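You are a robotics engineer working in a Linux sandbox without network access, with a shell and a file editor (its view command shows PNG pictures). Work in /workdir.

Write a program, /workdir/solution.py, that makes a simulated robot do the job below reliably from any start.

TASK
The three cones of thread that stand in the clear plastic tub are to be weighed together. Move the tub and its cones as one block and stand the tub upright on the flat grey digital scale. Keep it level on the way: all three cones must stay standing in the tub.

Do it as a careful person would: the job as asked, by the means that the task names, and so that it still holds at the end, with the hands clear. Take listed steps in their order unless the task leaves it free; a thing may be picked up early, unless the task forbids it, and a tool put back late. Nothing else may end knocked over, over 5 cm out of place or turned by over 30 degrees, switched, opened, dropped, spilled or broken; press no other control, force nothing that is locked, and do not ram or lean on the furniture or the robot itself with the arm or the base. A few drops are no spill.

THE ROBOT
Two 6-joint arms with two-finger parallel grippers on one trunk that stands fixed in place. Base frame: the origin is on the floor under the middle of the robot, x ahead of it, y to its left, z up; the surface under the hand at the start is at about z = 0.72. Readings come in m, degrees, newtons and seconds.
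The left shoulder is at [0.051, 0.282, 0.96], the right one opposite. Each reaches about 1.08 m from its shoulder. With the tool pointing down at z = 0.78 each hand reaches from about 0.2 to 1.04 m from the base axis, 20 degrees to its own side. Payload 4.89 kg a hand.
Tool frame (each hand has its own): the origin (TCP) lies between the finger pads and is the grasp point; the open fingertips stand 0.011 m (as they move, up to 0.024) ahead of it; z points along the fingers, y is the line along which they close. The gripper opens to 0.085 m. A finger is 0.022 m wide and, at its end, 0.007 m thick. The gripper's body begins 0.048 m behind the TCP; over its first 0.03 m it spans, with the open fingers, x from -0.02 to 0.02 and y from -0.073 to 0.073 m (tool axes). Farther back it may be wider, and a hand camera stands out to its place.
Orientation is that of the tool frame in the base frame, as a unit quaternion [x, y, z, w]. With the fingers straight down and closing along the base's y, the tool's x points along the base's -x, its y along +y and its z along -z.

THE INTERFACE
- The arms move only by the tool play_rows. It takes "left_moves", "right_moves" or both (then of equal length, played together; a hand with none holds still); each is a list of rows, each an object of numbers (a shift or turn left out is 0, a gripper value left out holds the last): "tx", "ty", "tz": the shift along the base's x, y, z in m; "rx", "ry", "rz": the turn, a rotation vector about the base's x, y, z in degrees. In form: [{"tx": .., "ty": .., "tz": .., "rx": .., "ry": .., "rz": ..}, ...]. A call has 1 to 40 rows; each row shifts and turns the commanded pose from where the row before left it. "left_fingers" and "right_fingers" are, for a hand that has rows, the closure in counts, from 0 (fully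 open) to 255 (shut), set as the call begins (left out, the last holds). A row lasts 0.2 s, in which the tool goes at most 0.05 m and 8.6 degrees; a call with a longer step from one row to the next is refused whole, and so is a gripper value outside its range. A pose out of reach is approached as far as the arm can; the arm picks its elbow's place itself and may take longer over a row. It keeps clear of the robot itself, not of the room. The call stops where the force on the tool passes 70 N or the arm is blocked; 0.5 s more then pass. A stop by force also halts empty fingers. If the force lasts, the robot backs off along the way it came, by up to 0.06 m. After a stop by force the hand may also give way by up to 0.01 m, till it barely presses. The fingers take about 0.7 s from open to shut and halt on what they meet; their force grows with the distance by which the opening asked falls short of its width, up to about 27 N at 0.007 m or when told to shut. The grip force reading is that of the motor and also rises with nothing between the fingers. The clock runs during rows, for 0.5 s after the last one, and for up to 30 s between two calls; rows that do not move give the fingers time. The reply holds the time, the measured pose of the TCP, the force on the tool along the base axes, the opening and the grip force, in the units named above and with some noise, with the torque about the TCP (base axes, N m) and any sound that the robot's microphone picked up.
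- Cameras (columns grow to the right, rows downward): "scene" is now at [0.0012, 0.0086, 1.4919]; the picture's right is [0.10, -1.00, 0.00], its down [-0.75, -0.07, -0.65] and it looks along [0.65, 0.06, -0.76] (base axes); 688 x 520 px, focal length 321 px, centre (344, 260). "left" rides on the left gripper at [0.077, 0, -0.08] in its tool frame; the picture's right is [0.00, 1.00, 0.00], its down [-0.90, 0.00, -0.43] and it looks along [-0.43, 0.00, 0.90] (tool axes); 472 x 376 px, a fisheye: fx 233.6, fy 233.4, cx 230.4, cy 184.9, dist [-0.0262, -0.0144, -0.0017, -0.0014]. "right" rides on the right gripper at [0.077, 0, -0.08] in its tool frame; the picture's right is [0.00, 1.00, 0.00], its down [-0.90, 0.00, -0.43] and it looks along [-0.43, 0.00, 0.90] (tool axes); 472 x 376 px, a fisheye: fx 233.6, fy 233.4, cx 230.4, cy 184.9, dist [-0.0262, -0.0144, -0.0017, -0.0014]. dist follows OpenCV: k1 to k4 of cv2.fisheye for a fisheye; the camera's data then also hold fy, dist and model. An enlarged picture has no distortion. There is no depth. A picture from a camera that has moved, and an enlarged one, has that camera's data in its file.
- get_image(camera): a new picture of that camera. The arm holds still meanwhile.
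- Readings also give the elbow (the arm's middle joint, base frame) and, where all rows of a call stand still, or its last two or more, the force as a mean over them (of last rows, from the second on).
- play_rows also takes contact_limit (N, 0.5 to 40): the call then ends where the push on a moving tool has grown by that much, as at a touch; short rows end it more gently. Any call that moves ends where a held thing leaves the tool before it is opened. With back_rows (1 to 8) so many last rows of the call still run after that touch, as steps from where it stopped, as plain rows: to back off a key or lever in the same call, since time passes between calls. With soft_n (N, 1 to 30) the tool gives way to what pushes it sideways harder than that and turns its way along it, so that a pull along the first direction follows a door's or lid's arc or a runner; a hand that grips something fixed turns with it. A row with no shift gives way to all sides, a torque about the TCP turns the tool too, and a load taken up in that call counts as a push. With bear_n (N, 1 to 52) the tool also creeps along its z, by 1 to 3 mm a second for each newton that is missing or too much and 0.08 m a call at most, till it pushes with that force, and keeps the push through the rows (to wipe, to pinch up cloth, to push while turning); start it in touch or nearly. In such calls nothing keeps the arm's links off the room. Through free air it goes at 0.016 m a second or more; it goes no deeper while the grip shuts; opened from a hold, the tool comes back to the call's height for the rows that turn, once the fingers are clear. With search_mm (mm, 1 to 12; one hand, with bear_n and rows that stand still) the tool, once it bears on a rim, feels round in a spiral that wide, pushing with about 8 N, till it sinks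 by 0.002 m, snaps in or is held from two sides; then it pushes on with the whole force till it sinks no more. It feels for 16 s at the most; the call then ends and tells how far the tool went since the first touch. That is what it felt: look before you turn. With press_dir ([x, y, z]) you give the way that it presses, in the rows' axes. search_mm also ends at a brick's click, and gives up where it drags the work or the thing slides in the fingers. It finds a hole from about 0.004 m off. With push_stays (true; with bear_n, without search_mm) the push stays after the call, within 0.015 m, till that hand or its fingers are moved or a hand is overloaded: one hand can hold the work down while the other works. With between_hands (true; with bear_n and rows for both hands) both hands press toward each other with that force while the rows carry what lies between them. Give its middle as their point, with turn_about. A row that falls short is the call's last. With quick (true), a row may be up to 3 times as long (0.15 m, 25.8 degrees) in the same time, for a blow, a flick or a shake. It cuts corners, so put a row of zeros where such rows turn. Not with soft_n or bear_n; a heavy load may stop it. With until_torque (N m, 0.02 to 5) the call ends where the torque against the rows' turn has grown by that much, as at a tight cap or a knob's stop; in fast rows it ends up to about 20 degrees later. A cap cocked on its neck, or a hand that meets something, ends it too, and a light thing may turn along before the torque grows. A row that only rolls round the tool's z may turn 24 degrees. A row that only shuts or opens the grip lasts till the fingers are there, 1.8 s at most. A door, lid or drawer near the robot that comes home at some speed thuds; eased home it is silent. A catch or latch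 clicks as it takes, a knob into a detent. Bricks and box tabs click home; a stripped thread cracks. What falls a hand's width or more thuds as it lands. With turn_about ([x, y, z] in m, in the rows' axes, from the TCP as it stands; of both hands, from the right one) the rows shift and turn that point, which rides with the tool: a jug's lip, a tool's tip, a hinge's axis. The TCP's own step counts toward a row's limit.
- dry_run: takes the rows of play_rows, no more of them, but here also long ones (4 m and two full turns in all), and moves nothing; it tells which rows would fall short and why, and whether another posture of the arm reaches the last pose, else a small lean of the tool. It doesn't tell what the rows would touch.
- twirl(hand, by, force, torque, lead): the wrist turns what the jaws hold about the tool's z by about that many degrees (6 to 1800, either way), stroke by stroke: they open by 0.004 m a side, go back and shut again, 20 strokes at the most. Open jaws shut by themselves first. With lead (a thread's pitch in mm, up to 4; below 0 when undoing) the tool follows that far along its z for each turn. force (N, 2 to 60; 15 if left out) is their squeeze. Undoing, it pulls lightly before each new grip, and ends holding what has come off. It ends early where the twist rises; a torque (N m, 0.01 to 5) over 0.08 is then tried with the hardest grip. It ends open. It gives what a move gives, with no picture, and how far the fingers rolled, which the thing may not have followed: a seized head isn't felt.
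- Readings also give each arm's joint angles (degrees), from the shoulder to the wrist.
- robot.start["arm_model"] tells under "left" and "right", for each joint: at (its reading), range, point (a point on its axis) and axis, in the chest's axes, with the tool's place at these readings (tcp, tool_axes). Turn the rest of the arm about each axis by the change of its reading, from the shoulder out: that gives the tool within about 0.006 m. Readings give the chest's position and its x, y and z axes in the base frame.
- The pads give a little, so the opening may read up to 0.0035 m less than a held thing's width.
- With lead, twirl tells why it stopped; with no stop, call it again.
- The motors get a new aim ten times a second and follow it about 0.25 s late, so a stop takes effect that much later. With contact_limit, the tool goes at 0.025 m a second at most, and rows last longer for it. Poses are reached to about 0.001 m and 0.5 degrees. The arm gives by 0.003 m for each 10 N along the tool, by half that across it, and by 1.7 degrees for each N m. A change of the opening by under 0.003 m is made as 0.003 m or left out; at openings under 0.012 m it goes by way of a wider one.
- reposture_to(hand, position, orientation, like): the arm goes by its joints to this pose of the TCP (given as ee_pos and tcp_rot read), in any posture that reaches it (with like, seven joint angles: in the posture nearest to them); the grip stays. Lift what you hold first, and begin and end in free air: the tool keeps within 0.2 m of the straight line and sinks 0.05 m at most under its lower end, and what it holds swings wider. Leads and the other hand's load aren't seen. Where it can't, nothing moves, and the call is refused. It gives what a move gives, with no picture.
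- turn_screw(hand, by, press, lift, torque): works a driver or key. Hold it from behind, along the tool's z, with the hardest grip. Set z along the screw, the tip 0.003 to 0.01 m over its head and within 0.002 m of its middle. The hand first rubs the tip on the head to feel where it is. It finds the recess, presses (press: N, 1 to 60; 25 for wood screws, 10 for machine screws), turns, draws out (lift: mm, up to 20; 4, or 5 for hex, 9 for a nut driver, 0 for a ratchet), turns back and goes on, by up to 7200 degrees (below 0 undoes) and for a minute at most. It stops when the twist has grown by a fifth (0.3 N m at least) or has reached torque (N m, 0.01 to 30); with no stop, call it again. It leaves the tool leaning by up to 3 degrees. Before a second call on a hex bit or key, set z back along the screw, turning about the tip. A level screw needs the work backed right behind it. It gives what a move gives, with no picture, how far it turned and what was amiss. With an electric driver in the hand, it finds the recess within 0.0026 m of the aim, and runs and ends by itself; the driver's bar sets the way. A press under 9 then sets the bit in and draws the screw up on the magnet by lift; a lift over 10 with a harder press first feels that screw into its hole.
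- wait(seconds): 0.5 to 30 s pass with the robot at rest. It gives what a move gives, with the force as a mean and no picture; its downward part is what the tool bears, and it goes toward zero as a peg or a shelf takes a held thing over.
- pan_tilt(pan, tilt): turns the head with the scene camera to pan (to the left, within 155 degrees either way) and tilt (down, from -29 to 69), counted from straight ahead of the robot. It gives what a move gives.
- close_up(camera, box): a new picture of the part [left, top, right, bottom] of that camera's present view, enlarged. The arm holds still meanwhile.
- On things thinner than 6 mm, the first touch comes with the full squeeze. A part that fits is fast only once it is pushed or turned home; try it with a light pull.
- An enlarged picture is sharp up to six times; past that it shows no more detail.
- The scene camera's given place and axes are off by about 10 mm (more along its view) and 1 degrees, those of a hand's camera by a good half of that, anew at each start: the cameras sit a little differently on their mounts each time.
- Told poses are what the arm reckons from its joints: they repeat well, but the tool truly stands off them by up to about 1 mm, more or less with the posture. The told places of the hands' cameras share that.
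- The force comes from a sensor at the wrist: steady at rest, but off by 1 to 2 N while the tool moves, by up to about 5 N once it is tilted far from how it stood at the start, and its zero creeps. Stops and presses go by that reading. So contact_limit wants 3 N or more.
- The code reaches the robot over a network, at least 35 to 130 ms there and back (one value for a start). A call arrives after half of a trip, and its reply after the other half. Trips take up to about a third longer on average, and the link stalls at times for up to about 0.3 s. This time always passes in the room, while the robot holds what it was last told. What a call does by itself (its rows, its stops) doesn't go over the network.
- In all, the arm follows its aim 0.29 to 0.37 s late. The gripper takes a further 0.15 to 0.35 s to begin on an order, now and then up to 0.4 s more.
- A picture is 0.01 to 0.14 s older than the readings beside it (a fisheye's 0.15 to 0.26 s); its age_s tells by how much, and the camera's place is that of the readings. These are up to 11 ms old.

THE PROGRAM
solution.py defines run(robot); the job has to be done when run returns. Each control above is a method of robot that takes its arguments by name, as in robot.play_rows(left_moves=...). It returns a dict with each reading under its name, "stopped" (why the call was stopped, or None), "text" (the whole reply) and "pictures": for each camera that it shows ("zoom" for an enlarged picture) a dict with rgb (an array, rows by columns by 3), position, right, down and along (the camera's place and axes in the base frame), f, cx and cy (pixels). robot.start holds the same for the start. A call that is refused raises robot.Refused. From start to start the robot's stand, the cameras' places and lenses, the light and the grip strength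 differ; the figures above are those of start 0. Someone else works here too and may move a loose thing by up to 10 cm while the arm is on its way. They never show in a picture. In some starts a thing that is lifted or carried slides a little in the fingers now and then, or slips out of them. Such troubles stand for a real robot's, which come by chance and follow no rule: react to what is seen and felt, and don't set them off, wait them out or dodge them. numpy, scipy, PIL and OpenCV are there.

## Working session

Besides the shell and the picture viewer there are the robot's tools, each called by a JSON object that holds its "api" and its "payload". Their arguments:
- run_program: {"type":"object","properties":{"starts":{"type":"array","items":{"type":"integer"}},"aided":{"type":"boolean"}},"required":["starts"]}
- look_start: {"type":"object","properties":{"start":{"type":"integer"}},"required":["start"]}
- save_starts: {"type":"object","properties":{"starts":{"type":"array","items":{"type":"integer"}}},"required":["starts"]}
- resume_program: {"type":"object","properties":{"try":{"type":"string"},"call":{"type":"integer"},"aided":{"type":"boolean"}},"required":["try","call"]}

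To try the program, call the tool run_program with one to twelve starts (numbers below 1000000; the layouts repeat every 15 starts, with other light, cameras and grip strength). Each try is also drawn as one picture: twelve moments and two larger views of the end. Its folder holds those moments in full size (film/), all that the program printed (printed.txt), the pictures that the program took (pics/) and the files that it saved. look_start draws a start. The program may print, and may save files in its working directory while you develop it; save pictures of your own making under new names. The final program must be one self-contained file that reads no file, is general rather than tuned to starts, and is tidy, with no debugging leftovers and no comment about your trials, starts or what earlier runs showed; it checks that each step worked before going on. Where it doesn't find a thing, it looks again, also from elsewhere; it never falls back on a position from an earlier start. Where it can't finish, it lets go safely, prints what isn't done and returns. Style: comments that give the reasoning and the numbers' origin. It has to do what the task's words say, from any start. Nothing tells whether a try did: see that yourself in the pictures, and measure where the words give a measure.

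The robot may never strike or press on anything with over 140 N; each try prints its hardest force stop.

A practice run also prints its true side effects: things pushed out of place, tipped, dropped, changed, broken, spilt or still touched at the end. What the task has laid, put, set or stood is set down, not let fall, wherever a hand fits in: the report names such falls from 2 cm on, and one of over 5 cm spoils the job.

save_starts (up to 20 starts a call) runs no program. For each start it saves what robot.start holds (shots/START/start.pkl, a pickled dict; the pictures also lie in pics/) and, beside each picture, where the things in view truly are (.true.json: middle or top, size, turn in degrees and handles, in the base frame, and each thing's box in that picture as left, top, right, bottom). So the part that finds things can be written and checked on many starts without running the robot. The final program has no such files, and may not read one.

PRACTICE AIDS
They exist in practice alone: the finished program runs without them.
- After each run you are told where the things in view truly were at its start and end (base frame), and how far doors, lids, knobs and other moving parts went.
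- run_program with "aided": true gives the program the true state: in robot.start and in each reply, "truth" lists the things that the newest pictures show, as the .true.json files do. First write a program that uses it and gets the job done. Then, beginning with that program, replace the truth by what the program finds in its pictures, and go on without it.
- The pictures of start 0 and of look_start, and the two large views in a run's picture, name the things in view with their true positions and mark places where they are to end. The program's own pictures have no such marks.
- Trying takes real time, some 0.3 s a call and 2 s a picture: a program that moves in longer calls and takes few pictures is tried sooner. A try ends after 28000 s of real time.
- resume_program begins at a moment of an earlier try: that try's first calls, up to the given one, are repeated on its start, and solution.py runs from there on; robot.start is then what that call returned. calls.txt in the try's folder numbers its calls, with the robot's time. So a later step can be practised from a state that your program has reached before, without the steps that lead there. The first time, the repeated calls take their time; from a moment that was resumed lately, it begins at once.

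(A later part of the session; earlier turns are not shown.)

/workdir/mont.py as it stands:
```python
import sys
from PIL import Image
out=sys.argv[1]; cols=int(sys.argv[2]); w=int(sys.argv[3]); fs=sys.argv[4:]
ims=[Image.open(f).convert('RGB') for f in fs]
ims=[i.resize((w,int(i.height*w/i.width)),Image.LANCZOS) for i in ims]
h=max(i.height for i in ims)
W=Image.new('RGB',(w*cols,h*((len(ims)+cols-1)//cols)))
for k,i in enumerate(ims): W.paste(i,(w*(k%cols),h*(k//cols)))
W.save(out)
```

{"api": "run_program", "payload": {"starts": [1,4,0,2,5,6,7,9], "aided": true}}

```text
start 1: the program ran to its end; ended at 119 s after 99 calls; force stops 0; side effects: none; picture: runs/017_start1/film.png
truly, at the start (base frame, m): closet tub middle [0.948, -0.113, 0.776], turned 45.0 degrees; parcel scale pan top [0.727, 0.19, 0.738], turned -45.0 degrees; parcel scale middle [0.714, 0.177, 0.729], turned -45.0 degrees; folded baby t-shirt middle [0.541, 0.527, 0.729], turned -44.0 degrees; rolled socks middle [0.771, 0.53, 0.75], turned -25.0 degrees; parcel scale tare button middle [0.692, 0.077, 0.739], slid to -0.0 (shut 0.0, open 0.002); cone of thread middle [0.898, -0.163, 0.766], turned -45.0 degrees; cash box key middle [0.962, 0.399, 0.752], turned to 90.0 degrees (shut 0.0, open 90.0); cone of thread middle [0.948, -0.113, 0.772], turned -45.0 degrees
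truly, at the end (base frame, m): closet tub middle [0.729, 0.191, 0.794], turned 135.0 degrees; parcel scale pan top [0.727, 0.19, 0.738], turned -45.0 degrees; folded baby t-shirt middle [0.541, 0.527, 0.729], turned -44.0 degrees; cone of thread middle [0.679, 0.24, 0.784], turned 45.0 degrees; cone of thread middle [0.729, 0.191, 0.79], turned 45.0 degrees
truly, parts that move: parcel scale tare button slides from 0 (shut) to 2 (open) mm: -0 at the start, -0 to -0 on the way, -0 at the end; cash box key turns from 0 (shut) to 90 (open) degrees: 90 at the start, 90 to 90 on the way, 90 at the end; cash box lid turns from 0 (shut) to 105 (open) degrees: -0 at the start, -0 to -0 on the way, -0 at the end; ink pad lid turns from 0 (shut) to 180 (open) degrees: 180 at the start, 180 to 180 on the way, 180 at the end
Trying again: the tub is no longer where it was seen.
Done: the tub stands on the scale with its three cones upright.

start 4: the program ran to its end; ended at 119 s after 105 calls; force stops 0; side effects: none; picture: runs/017_start4/film.png
truly, at the start (base frame, m): closet tub middle [0.948, -0.113, 0.776], turned 45.0 degrees; parcel scale pan top [0.727, 0.19, 0.738], turned -45.0 degrees; parcel scale middle [0.714, 0.177, 0.729], turned -45.0 degrees; parcel scale tare button middle [0.692, 0.077, 0.739], slid to -0.0 (shut 0.0, open 0.002); folded baby t-shirt middle [0.541, 0.527, 0.729], turned -44.0 degrees; cone of thread middle [0.898, -0.162, 0.766], turned -45.0 degrees
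truly, at the end (base frame, m): closet tub middle [0.731, 0.188, 0.794], turned 134.0 degrees; parcel scale pan top [0.727, 0.19, 0.738], turned -45.0 degrees; folded baby t-shirt middle [0.541, 0.527, 0.729], turned -44.0 degrees; cone of thread middle [0.682, 0.238, 0.784], turned 44.0 degrees; cone of thread middle [0.731, 0.188, 0.79], turned 44.0 degrees
truly, parts that move: parcel scale tare button slides from 0 (shut) to 2 (open) mm: -0 at the start, -0 to -0 on the way, -0 at the end; cash box key turns from 0 (shut) to 90 (open) degrees: 90 at the start, 90 to 90 on the way, 90 at the end; cash box lid turns from 0 (shut) to 105 (open) degrees: -0 at the start, -0 to -0 on the way, -0 at the end; ink pad lid turns from 0 (shut) to 180 (open) degrees: 180 at the start, 180 to 180 on the way, 180 at the end
Trying again: the tub is no longer where it was seen.
Done: the tub stands on the scale with its three cones upright.

start 0: the program ran to its end; ended at 157 s after 126 calls; force stops 0; side effects: none; picture: runs/017_start0/film.png
truly, at the start (base frame, m): closet tub middle [0.877, -0.184, 0.776], turned 45.0 degrees; parcel scale pan top [0.656, 0.119, 0.738], turned -45.0 degrees; cone of thread middle [0.827, -0.233, 0.766], turned -45.0 degrees; parcel scale middle [0.643, 0.106, 0.729], turned -45.0 degrees; parcel scale tare button middle [0.622, 0.006, 0.739], slid to -0.0 (shut 0.0, open 0.002); cone of thread middle [0.877, -0.184, 0.772], turned -45.0 degrees; rolled socks middle [0.7, 0.46, 0.75], turned -25.0 degrees; folded baby t-shirt middle [0.47, 0.456, 0.729], turned -44.0 degrees; cone of thread middle [0.926, -0.134, 0.766], turned -45.0 degrees; cash box key middle [0.891, 0.329, 0.752], turned to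 90.0 degrees (shut 0.0, open 90.0)
truly, at the end (base frame, m): closet tub middle [0.657, 0.121, 0.794], turned 135.0 degrees; parcel scale pan top [0.656, 0.119, 0.738], turned -45.0 degrees; folded baby t-shirt middle [0.47, 0.456, 0.729], turned -44.0 degrees; cone of thread middle [0.607, 0.171, 0.784], turned 45.0 degrees; rolled socks middle [0.7, 0.46, 0.75], turned -25.0 degrees; cone of thread middle [0.657, 0.121, 0.79], turned 45.0 degrees
truly, parts that move: parcel scale tare button slides from 0 (shut) to 2 (open) mm: -0 at the start, -0 to -0 on the way, -0 at the end; cash box key turns from 0 (shut) to 90 (open) degrees: 90 at the start, 90 to 90 on the way, 90 at the end; cash box lid turns from 0 (shut) to 105 (open) degrees: -0 at the start, -0 to -0 on the way, -0 at the end; ink pad lid turns from 0 (shut) to 180 (open) degrees: 180 at the start, 180 to 180 on the way, 180 at the end
moved tub 180 [('closet tub', [0.807, -0.255, 0.776], 46.0), ('parcel scale', [0.643, 0.106, 0.729], -45.0)]
Trying again: the tub is no longer where it was seen.
Done: the tub stands on the scale with its three cones upright.

start 2: the program ran to its end; ended at 143 s after 109 calls; force stops 0; side effects: none; picture: runs/017_start2/film.png
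truly, at the start (base frame, m): closet tub middle [0.912, -0.148, 0.776], turned 45.0 degrees; parcel scale pan top [0.692, 0.154, 0.738], turned -45.0 degrees; parcel scale middle [0.679, 0.141, 0.729], turned -45.0 degrees; parcel scale tare button middle [0.657, 0.042, 0.739], slid to -0.0 (shut 0.0, open 0.002); folded baby t-shirt middle [0.506, 0.491, 0.729], turned -44.0 degrees; cone of thread middle [0.863, -0.198, 0.766], turned -45.0 degrees
truly, at the end (base frame, m): closet tub middle [0.692, 0.156, 0.794], turned 135.0 degrees; parcel scale pan top [0.692, 0.154, 0.738], turned -45.0 degrees; folded baby t-shirt middle [0.506, 0.491, 0.729], turned -44.0 degrees; cone of thread middle [0.643, 0.206, 0.784], turned 45.0 degrees; cone of thread middle [0.693, 0.157, 0.79], turned 45.0 degrees
truly, parts that move: parcel scale tare button slides from 0 (shut) to 2 (open) mm: -0 at the start, -0 to -0 on the way, -0 at the end; cash box key turns from 0 (shut) to 90 (open) degrees: 90 at the start, 90 to 90 on the way, 90 at the end; cash box lid turns from 0 (shut) to 105 (open) degrees: -0 at the start, -0 to -0 on the way, -0 at the end; ink pad lid turns from 0 (shut) to 180 (open) degrees: 180 at the start, 180 to 180 on the way, 180 at the end
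moved tub 90 [('closet tub', [0.841, -0.077, 0.776], 45.0), ('parcel scale', [0.679, 0.141, 0.729], -45.0)]
Trying again: the tub is no longer where it was seen.
Done: the tub stands on the scale with its three cones upright.

start 5: the program ran to its end; ended at 237 s after 175 calls; force stops 0; side effects: none; picture: runs/017_start5/film.png
truly, at the start (base frame, m): closet tub middle [0.912, -0.148, 0.776], turned 45.0 degrees; parcel scale pan top [0.692, 0.154, 0.738], turned -45.0 degrees; parcel scale middle [0.679, 0.141, 0.729], turned -45.0 degrees; cone of thread middle [0.863, -0.198, 0.766], turned -45.0 degrees; parcel scale tare button middle [0.657, 0.042, 0.739], slid to -0.0 (shut 0.0, open 0.002); rolled socks middle [0.735, 0.495, 0.75], turned -25.0 degrees; folded baby t-shirt middle [0.506, 0.491, 0.729], turned -44.0 degrees; cone of thread middle [0.912, -0.148, 0.772], turned -45.0 degrees; cash box key middle [0.926, 0.364, 0.752], turned to 90.0 degrees (shut 0.0, open 90.0)
truly, at the end (base frame, m): closet tub middle [0.694, 0.156, 0.794], turned 136.0 degrees; parcel scale pan top [0.692, 0.154, 0.738], turned -45.0 degrees; folded baby t-shirt middle [0.506, 0.491, 0.729], turned -44.0 degrees; cone of thread middle [0.658, 0.22, 0.784], turned 47.0 degrees; cone of thread middle [0.706, 0.168, 0.79], turned 45.0 degrees
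truly, parts that move: parcel scale tare button slides from 0 (shut) to 2 (open) mm: -0 at the start, -0 to -0 on the way, -0 at the end; cash box key turns from 0 (shut) to 90 (open) degrees: 90 at the start, 90 to 90 on the way, 90 at the end; cash box lid turns from 0 (shut) to 105 (open) degrees: -0 at the start, -0 to -0 on the way, -0 at the end; ink pad lid turns from 0 (shut) to 180 (open) degrees: 180 at the start, 180 to 180 on the way, 180 at the end
Trying again: the tub is no longer where it was seen.
The tub has slid in the fingers; setting it down for a fresh grip.
The tub has slid in the fingers; setting it down for a fresh grip.
The tub has slid in the fingers; setting it down for a fresh grip.
The tub has slid in the fingers; setting it down for a fresh grip.
Not done: the tub stands on the scale, but 2 of its cones shifted or fell.

start 6: the program ran to its end; ended at 141 s after 98 calls; force stops 0; side effects: scale was pushed out of place; picture: runs/017_start6/film.png
truly, at the start (base frame, m): closet tub middle [0.877, -0.184, 0.776], turned 45.0 degrees; parcel scale pan top [0.656, 0.119, 0.738], turned -45.0 degrees; parcel scale middle [0.643, 0.106, 0.729], turned -45.0 degrees; parcel scale tare button middle [0.622, 0.006, 0.739], slid to -0.0 (shut 0.0, open 0.002); cone of thread middle [0.827, -0.233, 0.766], turned -45.0 degrees; cone of thread middle [0.877, -0.184, 0.772], turned -45.0 degrees; folded baby t-shirt middle [0.47, 0.456, 0.729], turned -44.0 degrees; rolled socks middle [0.7, 0.46, 0.75], turned -25.0 degrees
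truly, at the end (base frame, m): closet tub middle [0.729, 0.051, 0.794], turned 135.0 degrees; parcel scale pan top [0.726, 0.048, 0.738], turned -45.0 degrees; folded baby t-shirt middle [0.47, 0.456, 0.729], turned -44.0 degrees; rolled socks middle [0.7, 0.46, 0.75], turned -25.0 degrees
truly, parts that move: parcel scale tare button slides from 0 (shut) to 2 (open) mm: -0 at the start, -0 to -0 on the way, -0 at the end; cash box key turns from 0 (shut) to 90 (open) degrees: 90 at the start, 90 to 90 on the way, 90 at the end; cash box lid turns from 0 (shut) to 105 (open) degrees: -0 at the start, -0 to -0 on the way, -0 at the end; ink pad lid turns from 0 (shut) to 180 (open) degrees: 180 at the start, 180 to 180 on the way, 180 at the end
moved scale -45 [('closet tub', [0.877, -0.184, 0.776], 45.0), ('parcel scale', [0.714, 0.035, 0.729], -45.0)]
The scale has been moved; following it.
Done: the tub stands on the scale with its three cones upright.

start 7: the program ran to its end; ended at 144 s after 104 calls; force stops 0; side effects: scale was pushed out of place; picture: runs/017_start7/film.png
truly, at the start (base frame, m): closet tub middle [0.948, -0.113, 0.776], turned 45.0 degrees; parcel scale pan top [0.727, 0.19, 0.738], turned -45.0 degrees; cone of thread middle [0.898, -0.163, 0.766], turned -45.0 degrees; parcel scale middle [0.714, 0.177, 0.729], turned -45.0 degrees; rolled socks middle [0.771, 0.53, 0.75], turned -25.0 degrees; cone of thread middle [0.948, -0.113, 0.772], turned -45.0 degrees; folded baby t-shirt middle [0.541, 0.527, 0.729], turned -44.0 degrees; parcel scale tare button middle [0.692, 0.077, 0.739], slid to -0.0 (shut 0.0, open 0.002); cash box key middle [0.962, 0.399, 0.752], turned to 90.0 degrees (shut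 0.0, open 90.0); cone of thread middle [0.997, -0.064, 0.766], turned -45.0 degrees; cash box lid middle [1.024, 0.458, 0.796], turned to -0.0 degrees (shut 0.0, open 105.0); rubber stamp middle [1.011, 0.247, 0.759], turned -40.0 degrees; battery desk lamp middle [0.856, 0.63, 0.948], turned -45.0 degrees
truly, at the end (base frame, m): closet tub middle [0.8, 0.261, 0.794], turned 135.0 degrees; parcel scale pan top [0.798, 0.26, 0.738], turned -45.0 degrees; folded baby t-shirt middle [0.541, 0.527, 0.729], turned -44.0 degrees; cone of thread middle [0.75, 0.31, 0.784], turned 45.0 degrees
truly, parts that move: parcel scale tare button slides from 0 (shut) to 2 (open) mm: -0 at the start, -0 to -0 on the way, -0 at the end; cash box key turns from 0 (shut) to 90 (open) degrees: 90 at the start, 90 to 90 on the way, 90 at the end; cash box lid turns from 0 (shut) to 105 (open) degrees: -0 at the start, -0 to -0 on the way, -0 at the end; ink pad lid turns from 0 (shut) to 180 (open) degrees: 180 at the start, 180 to 180 on the way, 180 at the end
moved scale 45 [('closet tub', [0.948, -0.113, 0.776], 45.0), ('parcel scale', [0.785, 0.248, 0.729], -45.0)]
The scale has been moved; following it.
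Done: the tub stands on the scale with its three cones upright.

start 9: the program ran to its end; ended at 146 s after 105 calls; force stops 0; side effects: scale was pushed out of place; picture: runs/017_start9/film.png
truly, at the start (base frame, m): closet tub middle [0.877, -0.184, 0.776], turned 45.0 degrees; parcel scale pan top [0.656, 0.119, 0.738], turned -45.0 degrees; parcel scale middle [0.643, 0.106, 0.729], turned -45.0 degrees; parcel scale tare button middle [0.622, 0.006, 0.739], slid to -0.0 (shut 0.0, open 0.002); cone of thread middle [0.827, -0.233, 0.766], turned -45.0 degrees; cone of thread middle [0.877, -0.184, 0.772], turned -45.0 degrees; folded baby t-shirt middle [0.47, 0.456, 0.729], turned -44.0 degrees; rolled socks middle [0.7, 0.46, 0.75], turned -25.0 degrees; cone of thread middle [0.926, -0.134, 0.766], turned -45.0 degrees
truly, at the end (base frame, m): closet tub middle [0.586, 0.193, 0.794], turned 134.0 degrees; parcel scale pan top [0.586, 0.189, 0.738], turned -45.0 degrees; cone of thread middle [0.537, 0.243, 0.784], turned 44.0 degrees; folded baby t-shirt middle [0.47, 0.456, 0.729], turned -44.0 degrees; cone of thread middle [0.586, 0.193, 0.79], turned 44.0 degrees; parcel scale middle [0.573, 0.177, 0.729], turned -45.0 degrees; cone of thread middle [0.635, 0.143, 0.784], turned 44.0 degrees; rolled socks middle [0.7, 0.46, 0.75], turned -25.0 degrees; parcel scale tare button middle [0.551, 0.077, 0.739], slid to -0.0 (shut 0.0, open 0.002)
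truly, parts that move: parcel scale tare button slides from 0 (shut) to 2 (open) mm: -0 at the start, -0 to -0 on the way, -0 at the end; cash box key turns from 0 (shut) to 90 (open) degrees: 90 at the start, 90 to 90 on the way, 90 at the end; cash box lid turns from 0 (shut) to 105 (open) degrees: -0 at the start, -0 to -0 on the way, -0 at the end; ink pad lid turns from 0 (shut) to 180 (open) degrees: 180 at the start, 180 to 180 on the way, 180 at the end
moved scale 135 [('closet tub', [0.877, -0.184, 0.776], 45.0), ('parcel scale', [0.573, 0.177, 0.729], -45.0)]
The scale has been moved; following it.
Done: the tub stands on the scale with its three cones upright.
```

```bash
cd /workdir && for s in 1 4 5; do echo == $s; grep -B8 "PRINT Trying" runs/017_start$s/log.txt | grep -v "parcel scale" | cut -c1-150; done; grep -A400 "PRINT Trying" runs/017_start5/log.txt | grep -v "parcel scale\|search\|'scene'\|get_image\|dry\|cone of" | cut -c1-150 | head -120
```

```text
== 1
    fit -> ([ 0.9477 -0.1108  0.72   45.7853], 0.893, [])
22 play 28.0 - [0.8759, -0.0357, 0.9521] [-0.2, -0.4, -0.1] [0.07, -0.04, 0.04] 0.0524 0.0 {'right_fingers': 100}
23 play 29.6 - [0.8079, -0.1003, 0.8858] [-0.1, -0.2, -0.4] [0.04, 0.0, 0.02] 0.0524 0.1 
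24 get_image {'camera': 'right'}
      truth closet tub [0.948, -0.113, 0.776] 45.0 0 [0.72, 0.832]
    fit -> ([ 0.944  -0.1128  0.72   45.6332], 0.804, [])
    match_cones -> (0.283, -0.071)
PRINT Trying again: the tub is no longer where it was seen.
== 4
    fit -> ([ 0.9474 -0.11    0.72   44.3597], 0.911, [])
22 play 27.2 - [0.8682, -0.0218, 0.9536] [-0.4, 0.2, 0.3] [-0.03, -0.09, -0.04] 0.0524 0.1 {'right_fingers': 100}
23 play 28.4 - [0.8433, -0.0619, 0.8848] [-0.1, -0.1, 0.4] [0.02, -0.04, -0.02] 0.0524 0.2 
24 get_image {'camera': 'right'}
      truth closet tub [0.948, -0.113, 0.776] 45.0 0 [0.72, 0.832]
    fit -> ([ 0.9461 -0.1128  0.72   44.2451], 0.875, [])
    match_cones -> (0.362, -0.072)
PRINT Trying again: the tub is no longer where it was seen.
== 5
    fit -> ([ 0.9119 -0.1471  0.72   45.025 ], 0.893, [])
20 play 28.1 - [0.827, -0.0643, 0.9533] [-0.1, -0.4, 0.6] [0.07, -0.02, 0.0] 0.0524 0.1 {'right_fingers': 100}
21 play 29.3 - [0.807, -0.0984, 0.8849] [0.4, -0.1, 0.5] [0.03, 0.06, 0.0] 0.0524 0.0 
22 get_image {'camera': 'right'}
      truth closet tub [0.912, -0.148, 0.776] 45.0 0 [0.72, 0.832]
    fit -> ([ 0.9121 -0.1485  0.72   44.932 ], 0.875, [])
    match_cones -> (0.315, -0.069)
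PRINT Trying again: the tub is no longer where it was seen.
PRINT Trying again: the tub is no longer where it was seen.
24 play 30.8 - [0.827, -0.0633, 0.9528] [0.3, -0.2, -0.4] [0.02, 0.02, -0.01] 0.0524 0.1 
      truth closet tub [0.912, -0.148, 0.776] 45.0 0 [0.72, 0.832]
    fit -> ([ 0.9117 -0.1463  0.72   45.1402], 0.893, [])
27 play 32.3 - [0.8271, -0.0633, 0.9529] [0.0, -0.3, -0.2] [0.04, -0.02, 0.0] 0.0524 0.1 {'right_fingers': 100}
28 play 33.4 - [0.8359, -0.0704, 0.8845] [0.0, 0.4, 0.1] [-0.05, 0.01, 0.0] 0.0524 0.1 
      truth closet tub [0.912, -0.148, 0.776] 45.0 0 [0.72, 0.832]
    fit -> ([ 0.9093 -0.1502  0.72   45.0347], 0.625, [])
    match_cones -> (0.473, 0.000)
30 play 37.7 - [0.8464, -0.0816, 0.7983] [-0.1, 0.1, 0.0] [-0.02, -0.02, 0.01] 0.0524 0.0 {'contact_limit': 4}
31 play 40.1 STOP [0.8479, -0.0829, 0.7853] [0.3, 0.2, 0.8] [0.0, 0.02, 0.02] 0.0524 0.0 {'contact_limit': 3}
32 play 42.0 - [0.8479, -0.0824, 0.7858] [-0.9, -0.5, 0.1] [0.11, -0.51, -0.06] 0.0116 30.6 {'right_fingers': 255}
      truth closet tub [0.911, -0.147, 0.776] 45.0 0 [0.72, 0.832]
34 play 43.6 - [0.8482, -0.0827, 0.7967] [0.0, -0.1, -5.4] [0.33, 0.31, -0.02] 0.0116 30.7 
      truth closet tub [0.911, -0.147, 0.786] 45.0 1 [0.727, 0.845]
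    measure_hold -> ([0.     0.0015 1.     0.    ], 0.888)
    check True [ 0.9109 -0.1459  0.7292 45.0657] gap 0.208
      truth closet tub [0.911, -0.147, 0.787] 45.0 1 [0.729, 0.845]
    fit -> ([ 0.6874  0.1453  0.72   44.7721], 0.982, [])
37 play 46.8 - [0.827, -0.1121, 0.7955] [0.4, 0.0, -5.5] [0.22, 0.47, 0.03] 0.0116 30.2 {'contact_limit': 4}
      truth closet tub [0.91, -0.146, 0.787] 68.0 1 [0.729, 0.844]
    measure_hold -> ([0. 0. 1. 0.], 0.755)
    check True [ 0.9111 -0.1466  0.7292 67.9197] gap 0.178
      truth closet tub [0.91, -0.147, 0.787] 68.0 1 [0.729, 0.844]
    fit -> ([ 0.6874  0.1453  0.72   44.6923], 0.964, [])
40 play 49.9 - [0.8206, -0.1488, 0.7977] [0.0, -0.5, -5.0] [0.07, 0.51, 0.02] 0.0116 30.5 {'contact_limit': 4}
      truth closet tub [0.911, -0.148, 0.788] 91.0 1 [0.731, 0.846]
    measure_hold -> ([0. 0. 1. 0.], 0.599)
    check True [ 0.9114 -0.1482  0.7312 90.6924] gap 0.161
      truth closet tub [0.911, -0.148, 0.789] 91.0 1 [0.731, 0.847]
    fit -> ([ 0.6875  0.1453  0.72   44.6938], 0.946, [])
43 play 53.1 - [0.8283, -0.1842, 0.7982] [-0.4, 0.0, -4.6] [-0.18, 0.41, 0.0] 0.0116 30.3 {'contact_limit': 4}
      truth closet tub [0.912, -0.149, 0.789] 114.0 1 [0.731, 0.848]
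    measure_hold -> ([0. 0. 1. 0.], 0.632)
    check True [  0.9121  -0.1481   0.7321 113.5161] gap 0.157
      truth closet tub [0.912, -0.149, 0.789] 113.0 1 [0.731, 0.848]
    fit -> ([ 0.6875  0.1454  0.72   44.8142], 0.946, [])
46 play 56.0 - [0.8482, -0.2122, 0.7979] [-0.1, 0.1, -4.6] [-0.37, 0.36, 0.0] 0.0116 30.4 {'contact_limit': 4}
      truth closet tub [0.913, -0.149, 0.789] 135.0 1 [0.731, 0.847]
    measure_hold -> ([0. 0. 1. 0.], 0.640)
    check True [  0.9134  -0.1483   0.732  134.5409] gap 0.168
      truth closet tub [0.913, -0.148, 0.789] 135.0 1 [0.731, 0.847]
    fit -> ([ 0.6874  0.1452  0.72   44.7546], 1.000, [])
49 play 59.5 STOP [0.8362, -0.1732, 0.7992] [0.8, 0.2, 2.1] [0.04, 0.0, 0.0] 0.0132 0.5 {'contact_limit': 4}
      truth closet tub [0.903, -0.106, 0.776] 135.0 0 [0.72, 0.832]
    measure_hold -> ([-0.0015 -0.0135 -1.     -2.    ], 0.539)
    check False [  0.902   -0.1061   0.7178 135.1077] gap 0.131
PRINT The tub has slid in the fingers; setting it down for a fresh grip.
51 play 61.5 STOP [0.8373, -0.1722, 0.7985] [0.9, 1.1, 1.2] [-0.32, 0.04, 0.05] 0.0116 30.5 {'contact_limit': 8}
52 play 63.0 - [0.8372, -0.1723, 0.7985] [0.0, -0.1, 0.6] [0.02, 0.03, 0.0] 0.0196 0.0 {'right_fingers': 196}
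53 play 65.4 STOP [0.8388, -0.1685, 0.7858] [0.0, -0.3, 1.6] [0.02, 0.01, 0.03] 0.0196 0.1 {'contact_limit': 3}
54 play 67.3 - [0.8388, -0.1686, 0.7858] [0.1, -0.1, 1.0] [0.0, 0.02, 0.02] 0.0516 0.0 {'right_fingers': 100}
55 play 72.2 - [0.8259, -0.1812, 0.8844] [0.0, -0.1, 0.8] [0.0, 0.0, -0.01] 0.0516 0.0 {'contact_limit': 3}
57 play 73.5 - [0.8175, -0.1912, 0.9531] [0.0, -0.2, 0.7] [0.02, 0.01, 0.0] 0.0516 0.1 
      truth closet tub [0.902, -0.106, 0.776] 135.0 0 [0.72, 0.832]
    fit -> ([  0.9001  -0.1057   0.72   135.2271], 0.857, [])
60 play 75.0 - [0.8174, -0.191, 0.9533] [-0.1, -0.2, 0.5] [0.02, -0.01, -0.01] 0.0516 0.1 {'right_fingers': 100}
61 play 76.1 - [0.8242, -0.1816, 0.8853] [-0.4, 0.3, 0.8] [-0.05, -0.07, 0.0] 0.0516 0.0 
      truth closet tub [0.902, -0.106, 0.776] 135.0 0 [0.72, 0.832]
    fit -> ([  0.9014  -0.1045   0.72   134.6562], 0.571, [])
    match_cones -> (0.503, -0.002)
63 play 80.5 - [0.8351, -0.1712, 0.7969] [-0.4, 0.0, 0.9] [-0.01, -0.04, 0.0] 0.0516 0.1 {'contact_limit': 4}
64 play 82.7 STOP [0.8372, -0.1697, 0.7855] [-0.1, 0.0, 1.1] [0.0, -0.01, 0.0] 0.0516 0.0 {'contact_limit': 3}
65 play 84.6 - [0.8374, -0.1697, 0.7856] [1.0, 0.5, 1.0] [-0.1, -0.35, 0.03] 0.0116 30.0 {'right_fingers': 255}
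      truth closet tub [0.902, -0.105, 0.776] 135.0 0 [0.72, 0.832]
67 play 86.4 - [0.8365, -0.1693, 0.7979] [-0.1, 0.1, -4.6] [-0.31, 0.35, 0.0] 0.0116 30.6 
      truth closet tub [0.901, -0.105, 0.787] 135.0 0 [0.73, 0.844]
    measure_hold -> ([0. 0. 1. 0.], 0.862)
    check True [  0.8996  -0.1055   0.7311 135.2727] gap 0.128
      truth closet tub [0.901, -0.106, 0.787] 135.0 0 [0.73, 0.844]
    fit -> ([ 0.6875  0.1453  0.72   44.6988], 0.946, [])
70 play 89.9 - [0.8194, -0.1277, 0.7975] [0.0, -0.2, -4.4] [-0.33, 0.34, 0.01] 0.0116 30.2 {'contact_limit': 4}
      truth closet tub [0.884, -0.064, 0.788] 135.0 0 [0.731, 0.846]
    measure_hold -> ([0. 0. 1. 0.], 0.856)
    check True [  0.883   -0.063    0.7311 135.2547] gap 0.087
      truth closet tub [0.884, -0.064, 0.788] 135.0 0 [0.731, 0.846]
    fit -> ([ 0.6875  0.1453  0.72   44.8435], 0.982, [])
73 play 93.2 STOP [0.8078, -0.0967, 0.7989] [0.7, 0.2, 1.5] [-0.02, 0.06, 0.0] 0.0132 0.8 {'contact_limit': 4}
      truth closet tub [0.873, -0.029, 0.776] 135.0 0 [0.72, 0.832]
    measure_hold -> ([ 0.0015 -0.012   1.      0.    ], 0.734)
    check False [  0.8708  -0.0307   0.7206 135.1047] gap 0.055
PRINT The tub has slid in the fingers; setting it down for a fresh grip.
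75 play 95.1 STOP [0.8077, -0.0967, 0.799] [1.4, 0.8, 0.9] [-0.12, -0.29, 0.0] 0.012 30.5 {'contact_limit': 8}
76 play 96.8 - [0.8074, -0.0969, 0.7987] [0.1, 0.0, 1.2] [-0.02, 0.04, 0.0] 0.0196 0.1 {'right_fingers': 195}
77 play 99.2 STOP [0.8083, -0.0957, 0.7853] [0.3, 0.5, 1.0] [-0.06, 0.03, 0.01] 0.0196 0.1 {'contact_limit': 3}
78 play 101.1 - [0.8083, -0.0957, 0.7853] [0.1, 0.1, 0.7] [-0.02, 0.03, 0.0] 0.0516 0.0 {'right_fingers': 100}
79 play 106.0 - [0.7955, -0.1085, 0.8841] [0.1, 0.0, 0.7] [-0.02, 0.02, -0.01] 0.0516 0.0 {'contact_limit': 3}
81 play 107.4 - [0.7865, -0.1154, 0.9537] [0.3, -0.4, 0.3] [0.05, 0.04, 0.0] 0.0516 0.2 
      truth closet tub [0.872, -0.03, 0.776] 135.0 0 [0.72, 0.832]
    fit -> ([  0.871   -0.0298   0.72   135.1298], 0.821, [])
84 play 108.9 - [0.7865, -0.1152, 0.9535] [0.3, -0.3, 0.2] [0.04, 0.05, 0.0] 0.0516 0.0 {'right_fingers': 100}
85 play 110.2 - [0.796, -0.1056, 0.8842] [0.2, -0.2, 0.7] [0.01, 0.03, 0.02] 0.0516 0.1 
      truth closet tub [0.872, -0.03, 0.776] 135.0 0 [0.72, 0.832]
    fit -> ([  0.871   -0.0291   0.72   135.1809], 0.589, [])
    match_cones -> (0.508, 0.000)
87 play 114.5 - [0.8068, -0.095, 0.7974] [0.3, -0.2, 1.0] [0.02, 0.05, 0.02] 0.0516 0.0 {'contact_limit': 4}
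88 play 116.9 STOP [0.8076, -0.0936, 0.7857] [0.0, -0.4, 1.5] [0.03, 0.01, 0.0] 0.0516 0.1 {'contact_limit': 3}
89 play 119.1 - [0.8077, -0.0935, 0.7859] [0.2, -0.3, 1.1] [0.53, -0.02, 0.0] 0.0116 30.3 {'right_fingers': 255}
      truth closet tub [0.873, -0.03, 0.776] 135.0 0 [0.72, 0.832]
91 play 120.7 - [0.8074, -0.0938, 0.798] [0.3, 0.2, -4.9] [-0.32, 0.38, 0.01] 0.0116 30.5 
      truth closet tub [0.872, -0.03, 0.787] 135.0 1 [0.728, 0.845]
    measure_hold -> ([0. 0. 1. 0.], 0.884)
    check True [  0.8706  -0.0306   0.7299 135.2374] gap 0.055
      truth closet tub [0.872, -0.03, 0.787] 135.0 1 [0.729, 0.845]
    fit -> ([ 0.6875  0.1453  0.72   44.7181], 0.946, [])
94 play 123.0 - [0.7933, -0.0803, 0.7977] [0.5, -0.1, -4.7] [-0.35, 0.42, 0.01] 0.0116 30.5 {'contact_limit': 4}
      truth closet tub [0.858, -0.016, 0.789] 135.0 1 [0.73, 0.848]
    measure_hold -> ([0. 0. 1. 0.], 0.869)
    check True [  0.8577  -0.016    0.7312 135.2795] gap 0.036
      truth closet tub [0.857, -0.016, 0.789] 135.0 1 [0.73, 0.847]
    fit -> ([ 0.6875  0.1452  0.72   44.7754], 0.964, [])
97 play 125.7 - [0.7941, -0.0801, 0.8185] [-0.4, -0.6, -4.8] [-0.25, 0.3, 0.0] 0.0116 30.8 
      truth closet tub [0.858, -0.016, 0.809] 135.0 1 [0.751, 0.868]
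    measure_hold -> ([0. 0. 1. 0.], 0.876)
    check True [  0.8584  -0.0156   0.7522 135.2948] gap 0.036
      truth closet tub [0.858, -0.016, 0.809] 135.0 1 [0.751, 0.868]
    fit -> ([ 0.6875  0.1453  0.72   44.8032], 0.982, [])
100 play 128.3 - [0.7807, -0.0655, 0.8183] [0.6, -0.1, -4.9] [-0.32, 0.43, 0.01] 0.0116 30.5 {'contact_limit': 4}
      truth closet tub [0.845, -0.002, 0.81] 135.0 1 [0.751, 0.868]
    measure_hold -> ([0. 0. 1. 0.], 0.866)
```

```bash
cd /workdir && grep -A400 "^100 play" runs/017_start5/log.txt | grep -v "parcel scale\|search\|'scene'\|get_image\|dry\|fit ->" | cut -c1-130 | awk '/cone of/{next} {print}' | head -150; python mont.py /tmp/m1.png 2 600 $(ls runs/017_start5/pics/*right.png | sed -n '5p;$p')
```

```text
100 play 128.3 - [0.7807, -0.0655, 0.8183] [0.6, -0.1, -4.9] [-0.32, 0.43, 0.01] 0.0116 30.5 {'contact_limit': 4}
      truth closet tub [0.845, -0.002, 0.81] 135.0 1 [0.751, 0.868]
    measure_hold -> ([0. 0. 1. 0.], 0.866)
    check True [  0.845   -0.001    0.752  135.2948] gap 0.016
      truth closet tub [0.845, -0.002, 0.81] 135.0 1 [0.751, 0.868]
103 play 130.3 STOP [0.779, -0.0628, 0.8182] [-0.2, 0.6, -4.4] [-0.36, 0.31, 0.01] 0.0172 5.8 {'contact_limit': 4}
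      truth closet tub [0.838, -0.005, 0.789] 135.0 10 [0.715, 0.862]
    measure_hold -> ([ 0.     -0.0075  9.      0.    ], 0.734)
    check True [  0.8355  -0.0062   0.7242 135.2071] gap 0.013
      truth closet tub [0.84, -0.003, 0.793] 135.0 7 [0.725, 0.861]
106 play 132.7 - [0.7723, -0.0706, 0.8265] [0.4, 0.0, -4.1] [-0.37, 0.45, 0.0] 0.0136 30.2 
      truth closet tub [0.836, -0.008, 0.813] 135.0 1 [0.755, 0.871]
    measure_hold -> ([ 0.    -0.009  4.     0.   ], 0.653)
    check False [  0.8406  -0.0021   0.753  135.2203] gap 0.014
PRINT The tub has slid in the fingers; setting it down for a fresh grip.
108 play 136.7 - [0.7783, -0.0653, 0.7909] [-0.8, -1.4, 3.0] [0.09, 0.15, -0.02] 0.0124 30.0 {'contact_limit': 8}
109 play 138.8 - [0.7787, -0.0655, 0.7909] [0.2, -0.4, 0.9] [0.03, 0.05, 0.01] 0.0204 0.0 {'right_fingers': 193}
110 play 140.1 STOP [0.779, -0.065, 0.7859] [0.3, 0.3, 1.1] [-0.05, 0.04, -0.01] 0.0204 0.1 {'contact_limit': 3}
111 play 142.0 - [0.7793, -0.065, 0.7861] [-0.1, -0.1, 0.7] [0.0, -0.02, 0.0] 0.0524 0.2 {'right_fingers': 100}
112 play 146.9 - [0.7641, -0.0799, 0.8846] [0.2, -0.3, 0.5] [0.04, 0.03, -0.01] 0.0524 0.0 {'contact_limit': 3}
114 play 148.0 - [0.7567, -0.0868, 0.9531] [0.2, 0.4, 0.8] [-0.07, 0.03, -0.01] 0.0524 0.0 
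      truth closet tub [0.843, -0.001, 0.776] 136.0 0 [0.72, 0.832]
117 play 149.5 - [0.7566, -0.0867, 0.9535] [-0.1, 0.3, 0.7] [-0.04, -0.01, -0.02] 0.0524 0.0 {'right_fingers': 100}
118 play 150.6 - [0.7657, -0.0784, 0.8842] [0.3, -0.2, 0.8] [0.03, 0.05, 0.02] 0.0524 0.0 
      truth closet tub [0.843, -0.001, 0.776] 136.0 0 [0.72, 0.832]
    match_cones -> (0.570, -0.002)
120 play 155.0 - [0.7767, -0.0674, 0.7988] [0.4, 0.0, 0.9] [-0.01, 0.05, 0.02] 0.0524 0.1 {'contact_limit': 4}
121 play 157.3 STOP [0.7781, -0.066, 0.7852] [-1.0, 0.0, 1.4] [-0.03, -0.07, -0.01] 0.0524 0.0 {'contact_limit': 3}
122 play 159.6 - [0.7783, -0.0659, 0.7855] [0.3, 0.6, 1.1] [0.41, -0.32, 0.05] 0.0116 30.8 {'right_fingers': 255}
      truth closet tub [0.842, -0.001, 0.776] 136.0 0 [0.72, 0.832]
124 play 162.2 - [0.7779, -0.0657, 0.8195] [0.4, 0.4, -3.4] [-0.32, 0.21, 0.01] 0.014 29.2 
      truth closet tub [0.842, -0.001, 0.781] 136.0 4 [0.718, 0.845]
    measure_hold -> ([ 0.    -0.021  1.     0.   ], 0.667)
    check False [  0.84    -0.0019   0.7304 135.6399] gap 0.013
PRINT The tub has slid in the fingers; setting it down for a fresh grip.
126 play 164.9 STOP [0.7778, -0.0661, 0.8065] [0.0, -0.3, -0.4] [0.09, 0.0, 0.02] 0.014 30.1 {'contact_limit': 8}
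127 play 166.6 - [0.7778, -0.066, 0.806] [0.2, 0.0, 0.9] [-0.01, 0.04, 0.01] 0.0216 0.0 {'right_fingers': 189}
128 play 170.0 STOP [0.7779, -0.0661, 0.7851] [0.0, 0.0, 1.2] [-0.03, 0.0, 0.0] 0.0216 0.0 {'contact_limit': 3}
129 play 171.9 - [0.7779, -0.0661, 0.7851] [0.0, 0.4, 0.6] [-0.06, 0.0, -0.01] 0.0516 0.1 {'right_fingers': 100}
130 play 176.8 - [0.765, -0.0787, 0.8835] [0.0, -0.1, 0.7] [0.0, 0.01, 0.0] 0.0516 0.1 {'contact_limit': 3}
132 play 178.1 - [0.7569, -0.0874, 0.9535] [0.2, -0.6, 0.7] [0.08, 0.05, 0.0] 0.0516 0.0 
      truth closet tub [0.844, 0.001, 0.776] 136.0 0 [0.72, 0.832]
135 play 179.6 - [0.757, -0.0872, 0.9534] [0.0, -0.3, 0.7] [0.05, 0.02, 0.0] 0.0516 0.0 {'right_fingers': 100}
136 play 180.9 - [0.7672, -0.076, 0.8848] [0.3, 0.0, 0.9] [-0.02, 0.05, 0.02] 0.0516 0.1 
      truth closet tub [0.844, 0.001, 0.776] 136.0 0 [0.72, 0.832]
    match_cones -> (0.592, 0.000)
138 play 185.3 - [0.7774, -0.0656, 0.7984] [-0.1, -0.2, 0.7] [0.01, -0.01, 0.0] 0.0516 0.1 {'contact_limit': 4}
139 play 187.8 STOP [0.7798, -0.0643, 0.7856] [0.4, -0.1, 1.6] [0.0, 0.05, 0.0] 0.0516 0.1 {'contact_limit': 3}
140 play 189.9 - [0.7801, -0.064, 0.7857] [1.4, 0.8, 1.0] [0.16, -0.2, -0.04] 0.012 30.2 {'right_fingers': 255}
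      truth closet tub [0.844, 0.001, 0.776] 136.0 0 [0.72, 0.832]
142 play 192.4 - [0.7796, -0.0645, 0.8185] [0.3, 0.1, -4.9] [-0.37, 0.41, -0.01] 0.0116 30.2 
      truth closet tub [0.843, 0.0, 0.808] 136.0 1 [0.749, 0.866]
    measure_hold -> ([0.     0.0015 2.     0.    ], 0.841)
    check True [  0.8408  -0.0007   0.7495 135.9164] gap 0.012
      truth closet tub [0.843, 0.0, 0.808] 136.0 1 [0.749, 0.866]
145 play 195.1 - [0.7634, -0.0503, 0.8165] [0.0, -0.5, -4.9] [-0.28, 0.35, 0.01] 0.0116 30.6 {'contact_limit': 4}
      truth closet tub [0.828, 0.014, 0.809] 135.0 2 [0.75, 0.869]
    measure_hold -> ([0.     0.0015 2.     0.    ], 0.832)
    check True [  0.8271   0.0145   0.7517 135.3164] gap -0.008
147 play 197.5 - [0.7499, -0.0351, 0.817] [-0.2, -0.4, -4.8] [-0.31, 0.35, 0.0] 0.0116 30.2 {'contact_limit': 4}
      truth closet tub [0.814, 0.029, 0.809] 135.0 2 [0.75, 0.869]
    measure_hold -> ([ 0.     -0.0015  1.      0.    ], 0.848)
    check True [  0.8143   0.0307   0.7494 135.3281] gap -0.028
149 play 199.9 - [0.7368, -0.0195, 0.8199] [-0.2, -0.2, -4.9] [-0.33, 0.34, 0.0] 0.0116 30.1 {'contact_limit': 4}
      truth closet tub [0.801, 0.044, 0.811] 135.0 1 [0.753, 0.869]
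    measure_hold -> ([0.     0.0015 2.     0.    ], 0.839)
    check True [  0.7997   0.0445   0.7541 135.2161] gap -0.048
151 play 202.3 - [0.7218, -0.0057, 0.8171] [-0.1, -0.2, -4.7] [-0.33, 0.36, 0.0] 0.0116 30.5 {'contact_limit': 4}
      truth closet tub [0.786, 0.058, 0.809] 135.0 1 [0.75, 0.869]
    measure_hold -> ([0.     0.0015 2.     0.    ], 0.833)
    check True [  0.7853   0.059    0.752  135.2291] gap -0.069
153 play 204.7 - [0.7074, 0.0089, 0.8172] [0.5, -0.2, -4.6] [-0.33, 0.45, 0.02] 0.0116 30.8 {'contact_limit': 4}
      truth closet tub [0.772, 0.073, 0.81] 135.0 2 [0.75, 0.87]
    measure_hold -> ([ 0.     -0.0015  1.      0.    ], 0.841)
    check True [  0.7723   0.0748   0.7498 135.1716] gap -0.081
155 play 207.1 - [0.6947, 0.0245, 0.8198] [0.6, -0.3, -4.6] [-0.32, 0.44, 0.02] 0.0116 30.4 {'contact_limit': 4}
      truth closet tub [0.759, 0.089, 0.811] 135.0 1 [0.753, 0.869]
    measure_hold -> ([0.     0.0015 2.     0.    ], 0.844)
    check True [  0.7581   0.0886   0.7548 135.1035] gap -0.062
157 play 209.5 - [0.6808, 0.0389, 0.8171] [0.2, -0.1, -4.6] [-0.36, 0.4, 0.0] 0.0116 30.4 {'contact_limit': 4}
      truth closet tub [0.745, 0.103, 0.809] 135.0 1 [0.75, 0.869]
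    measure_hold -> ([0.     0.0015 2.     0.    ], 0.842)
    check True [  0.7447   0.1034   0.7523 135.0573] gap -0.055
159 play 211.8 - [0.6672, 0.0527, 0.8166] [0.5, -0.2, -4.5] [-0.34, 0.45, 0.01] 0.0116 30.1 {'contact_limit': 4}
      truth closet tub [0.731, 0.116, 0.809] 135.0 1 [0.749, 0.868]
    measure_hold -> ([ 0.     -0.0015  1.      0.    ], 0.830)
    check True [  0.7319   0.118    0.7491 135.0573] gap -0.055
161 play 214.0 - [0.6538, 0.0675, 0.8202] [0.4, -0.3, -4.6] [-0.32, 0.42, 0.02] 0.0116 30.4 {'contact_limit': 4}
      truth closet tub [0.718, 0.131, 0.811] 135.0 1 [0.753, 0.869]
    measure_hold -> ([ 0.     -0.0015  1.      0.    ], 0.837)
    check True [  0.718    0.1323   0.7524 135.0043] gap -0.056
163 play 216.2 - [0.6397, 0.0813, 0.82] [0.0, -0.6, -4.5] [-0.28, 0.37, 0.02] 0.0116 30.1 {'contact_limit': 4}
      truth closet tub [0.704, 0.145, 0.811] 135.0 1 [0.753, 0.869]
    measure_hold -> ([ 0.     -0.0015  1.      0.    ], 0.824)
    check True [  0.7038   0.1462   0.7522 135.1096] gap -0.055
165 play 218.3 - [0.6282, 0.0908, 0.8202] [0.3, -0.1, -4.7] [-0.35, 0.41, 0.01] 0.0116 30.4 {'contact_limit': 4}
      truth closet tub [0.693, 0.154, 0.811] 135.0 1 [0.753, 0.869]
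    measure_hold -> ([ 0.     -0.0015  1.      0.    ], 0.813)
    check True [  0.6923   0.1557   0.7524 135.1096] gap -0.054
167 play 221.1 STOP [0.6295, 0.0918, 0.8038] [0.3, -0.2, -4.3] [-0.24, 0.37, 0.01] 0.0116 30.3 {'contact_limit': 8}
168 play 222.8 - [0.6296, 0.0917, 0.8039] [0.2, -0.4, 0.6] [0.04, 0.05, 0.0] 0.0196 0.3 {'right_fingers': 196}
169 play 223.8 STOP [0.6298, 0.0921, 0.8037] [0.0, -0.7, 1.3] [0.04, 0.04, 0.0] 0.0196 0.1 {'contact_limit': 3}
170 play 225.7 - [0.6298, 0.0922, 0.8037] [0.3, -0.4, 1.1] [0.04, 0.06, 0.01] 0.0516 0.0 {'right_fingers': 100}
171 play 230.6 - [0.6168, 0.0779, 0.9026] [-0.2, 0.2, 0.4] [-0.03, -0.02, -0.02] 0.0516 0.0 {'contact_limit': 3}
173 play 231.8 - [0.608, 0.0711, 0.9718] [0.1, -0.4, -0.2] [0.06, 0.0, -0.01] 0.0516 0.1 
      truth closet tub [0.694, 0.156, 0.794] 136.0 0 [0.738, 0.85]
    find_button -> [0.6579 0.0389 0.741 ]
    match_cones -> (0.260, -0.002)
    match_cones -> (0.469, 0.012)
    match_cones -> (0.276, -0.013)
    count_standing_cones -> 1
PRINT Not done: the tub stands on the scale, but 2 of its cones shifted or fell.
175 play 236.6 - [0.5504, -0.4011, 1.0496] [0.2, 0.1, 0.2] [-0.01, 0.04, 0.0] 0.0516 0.0 
```

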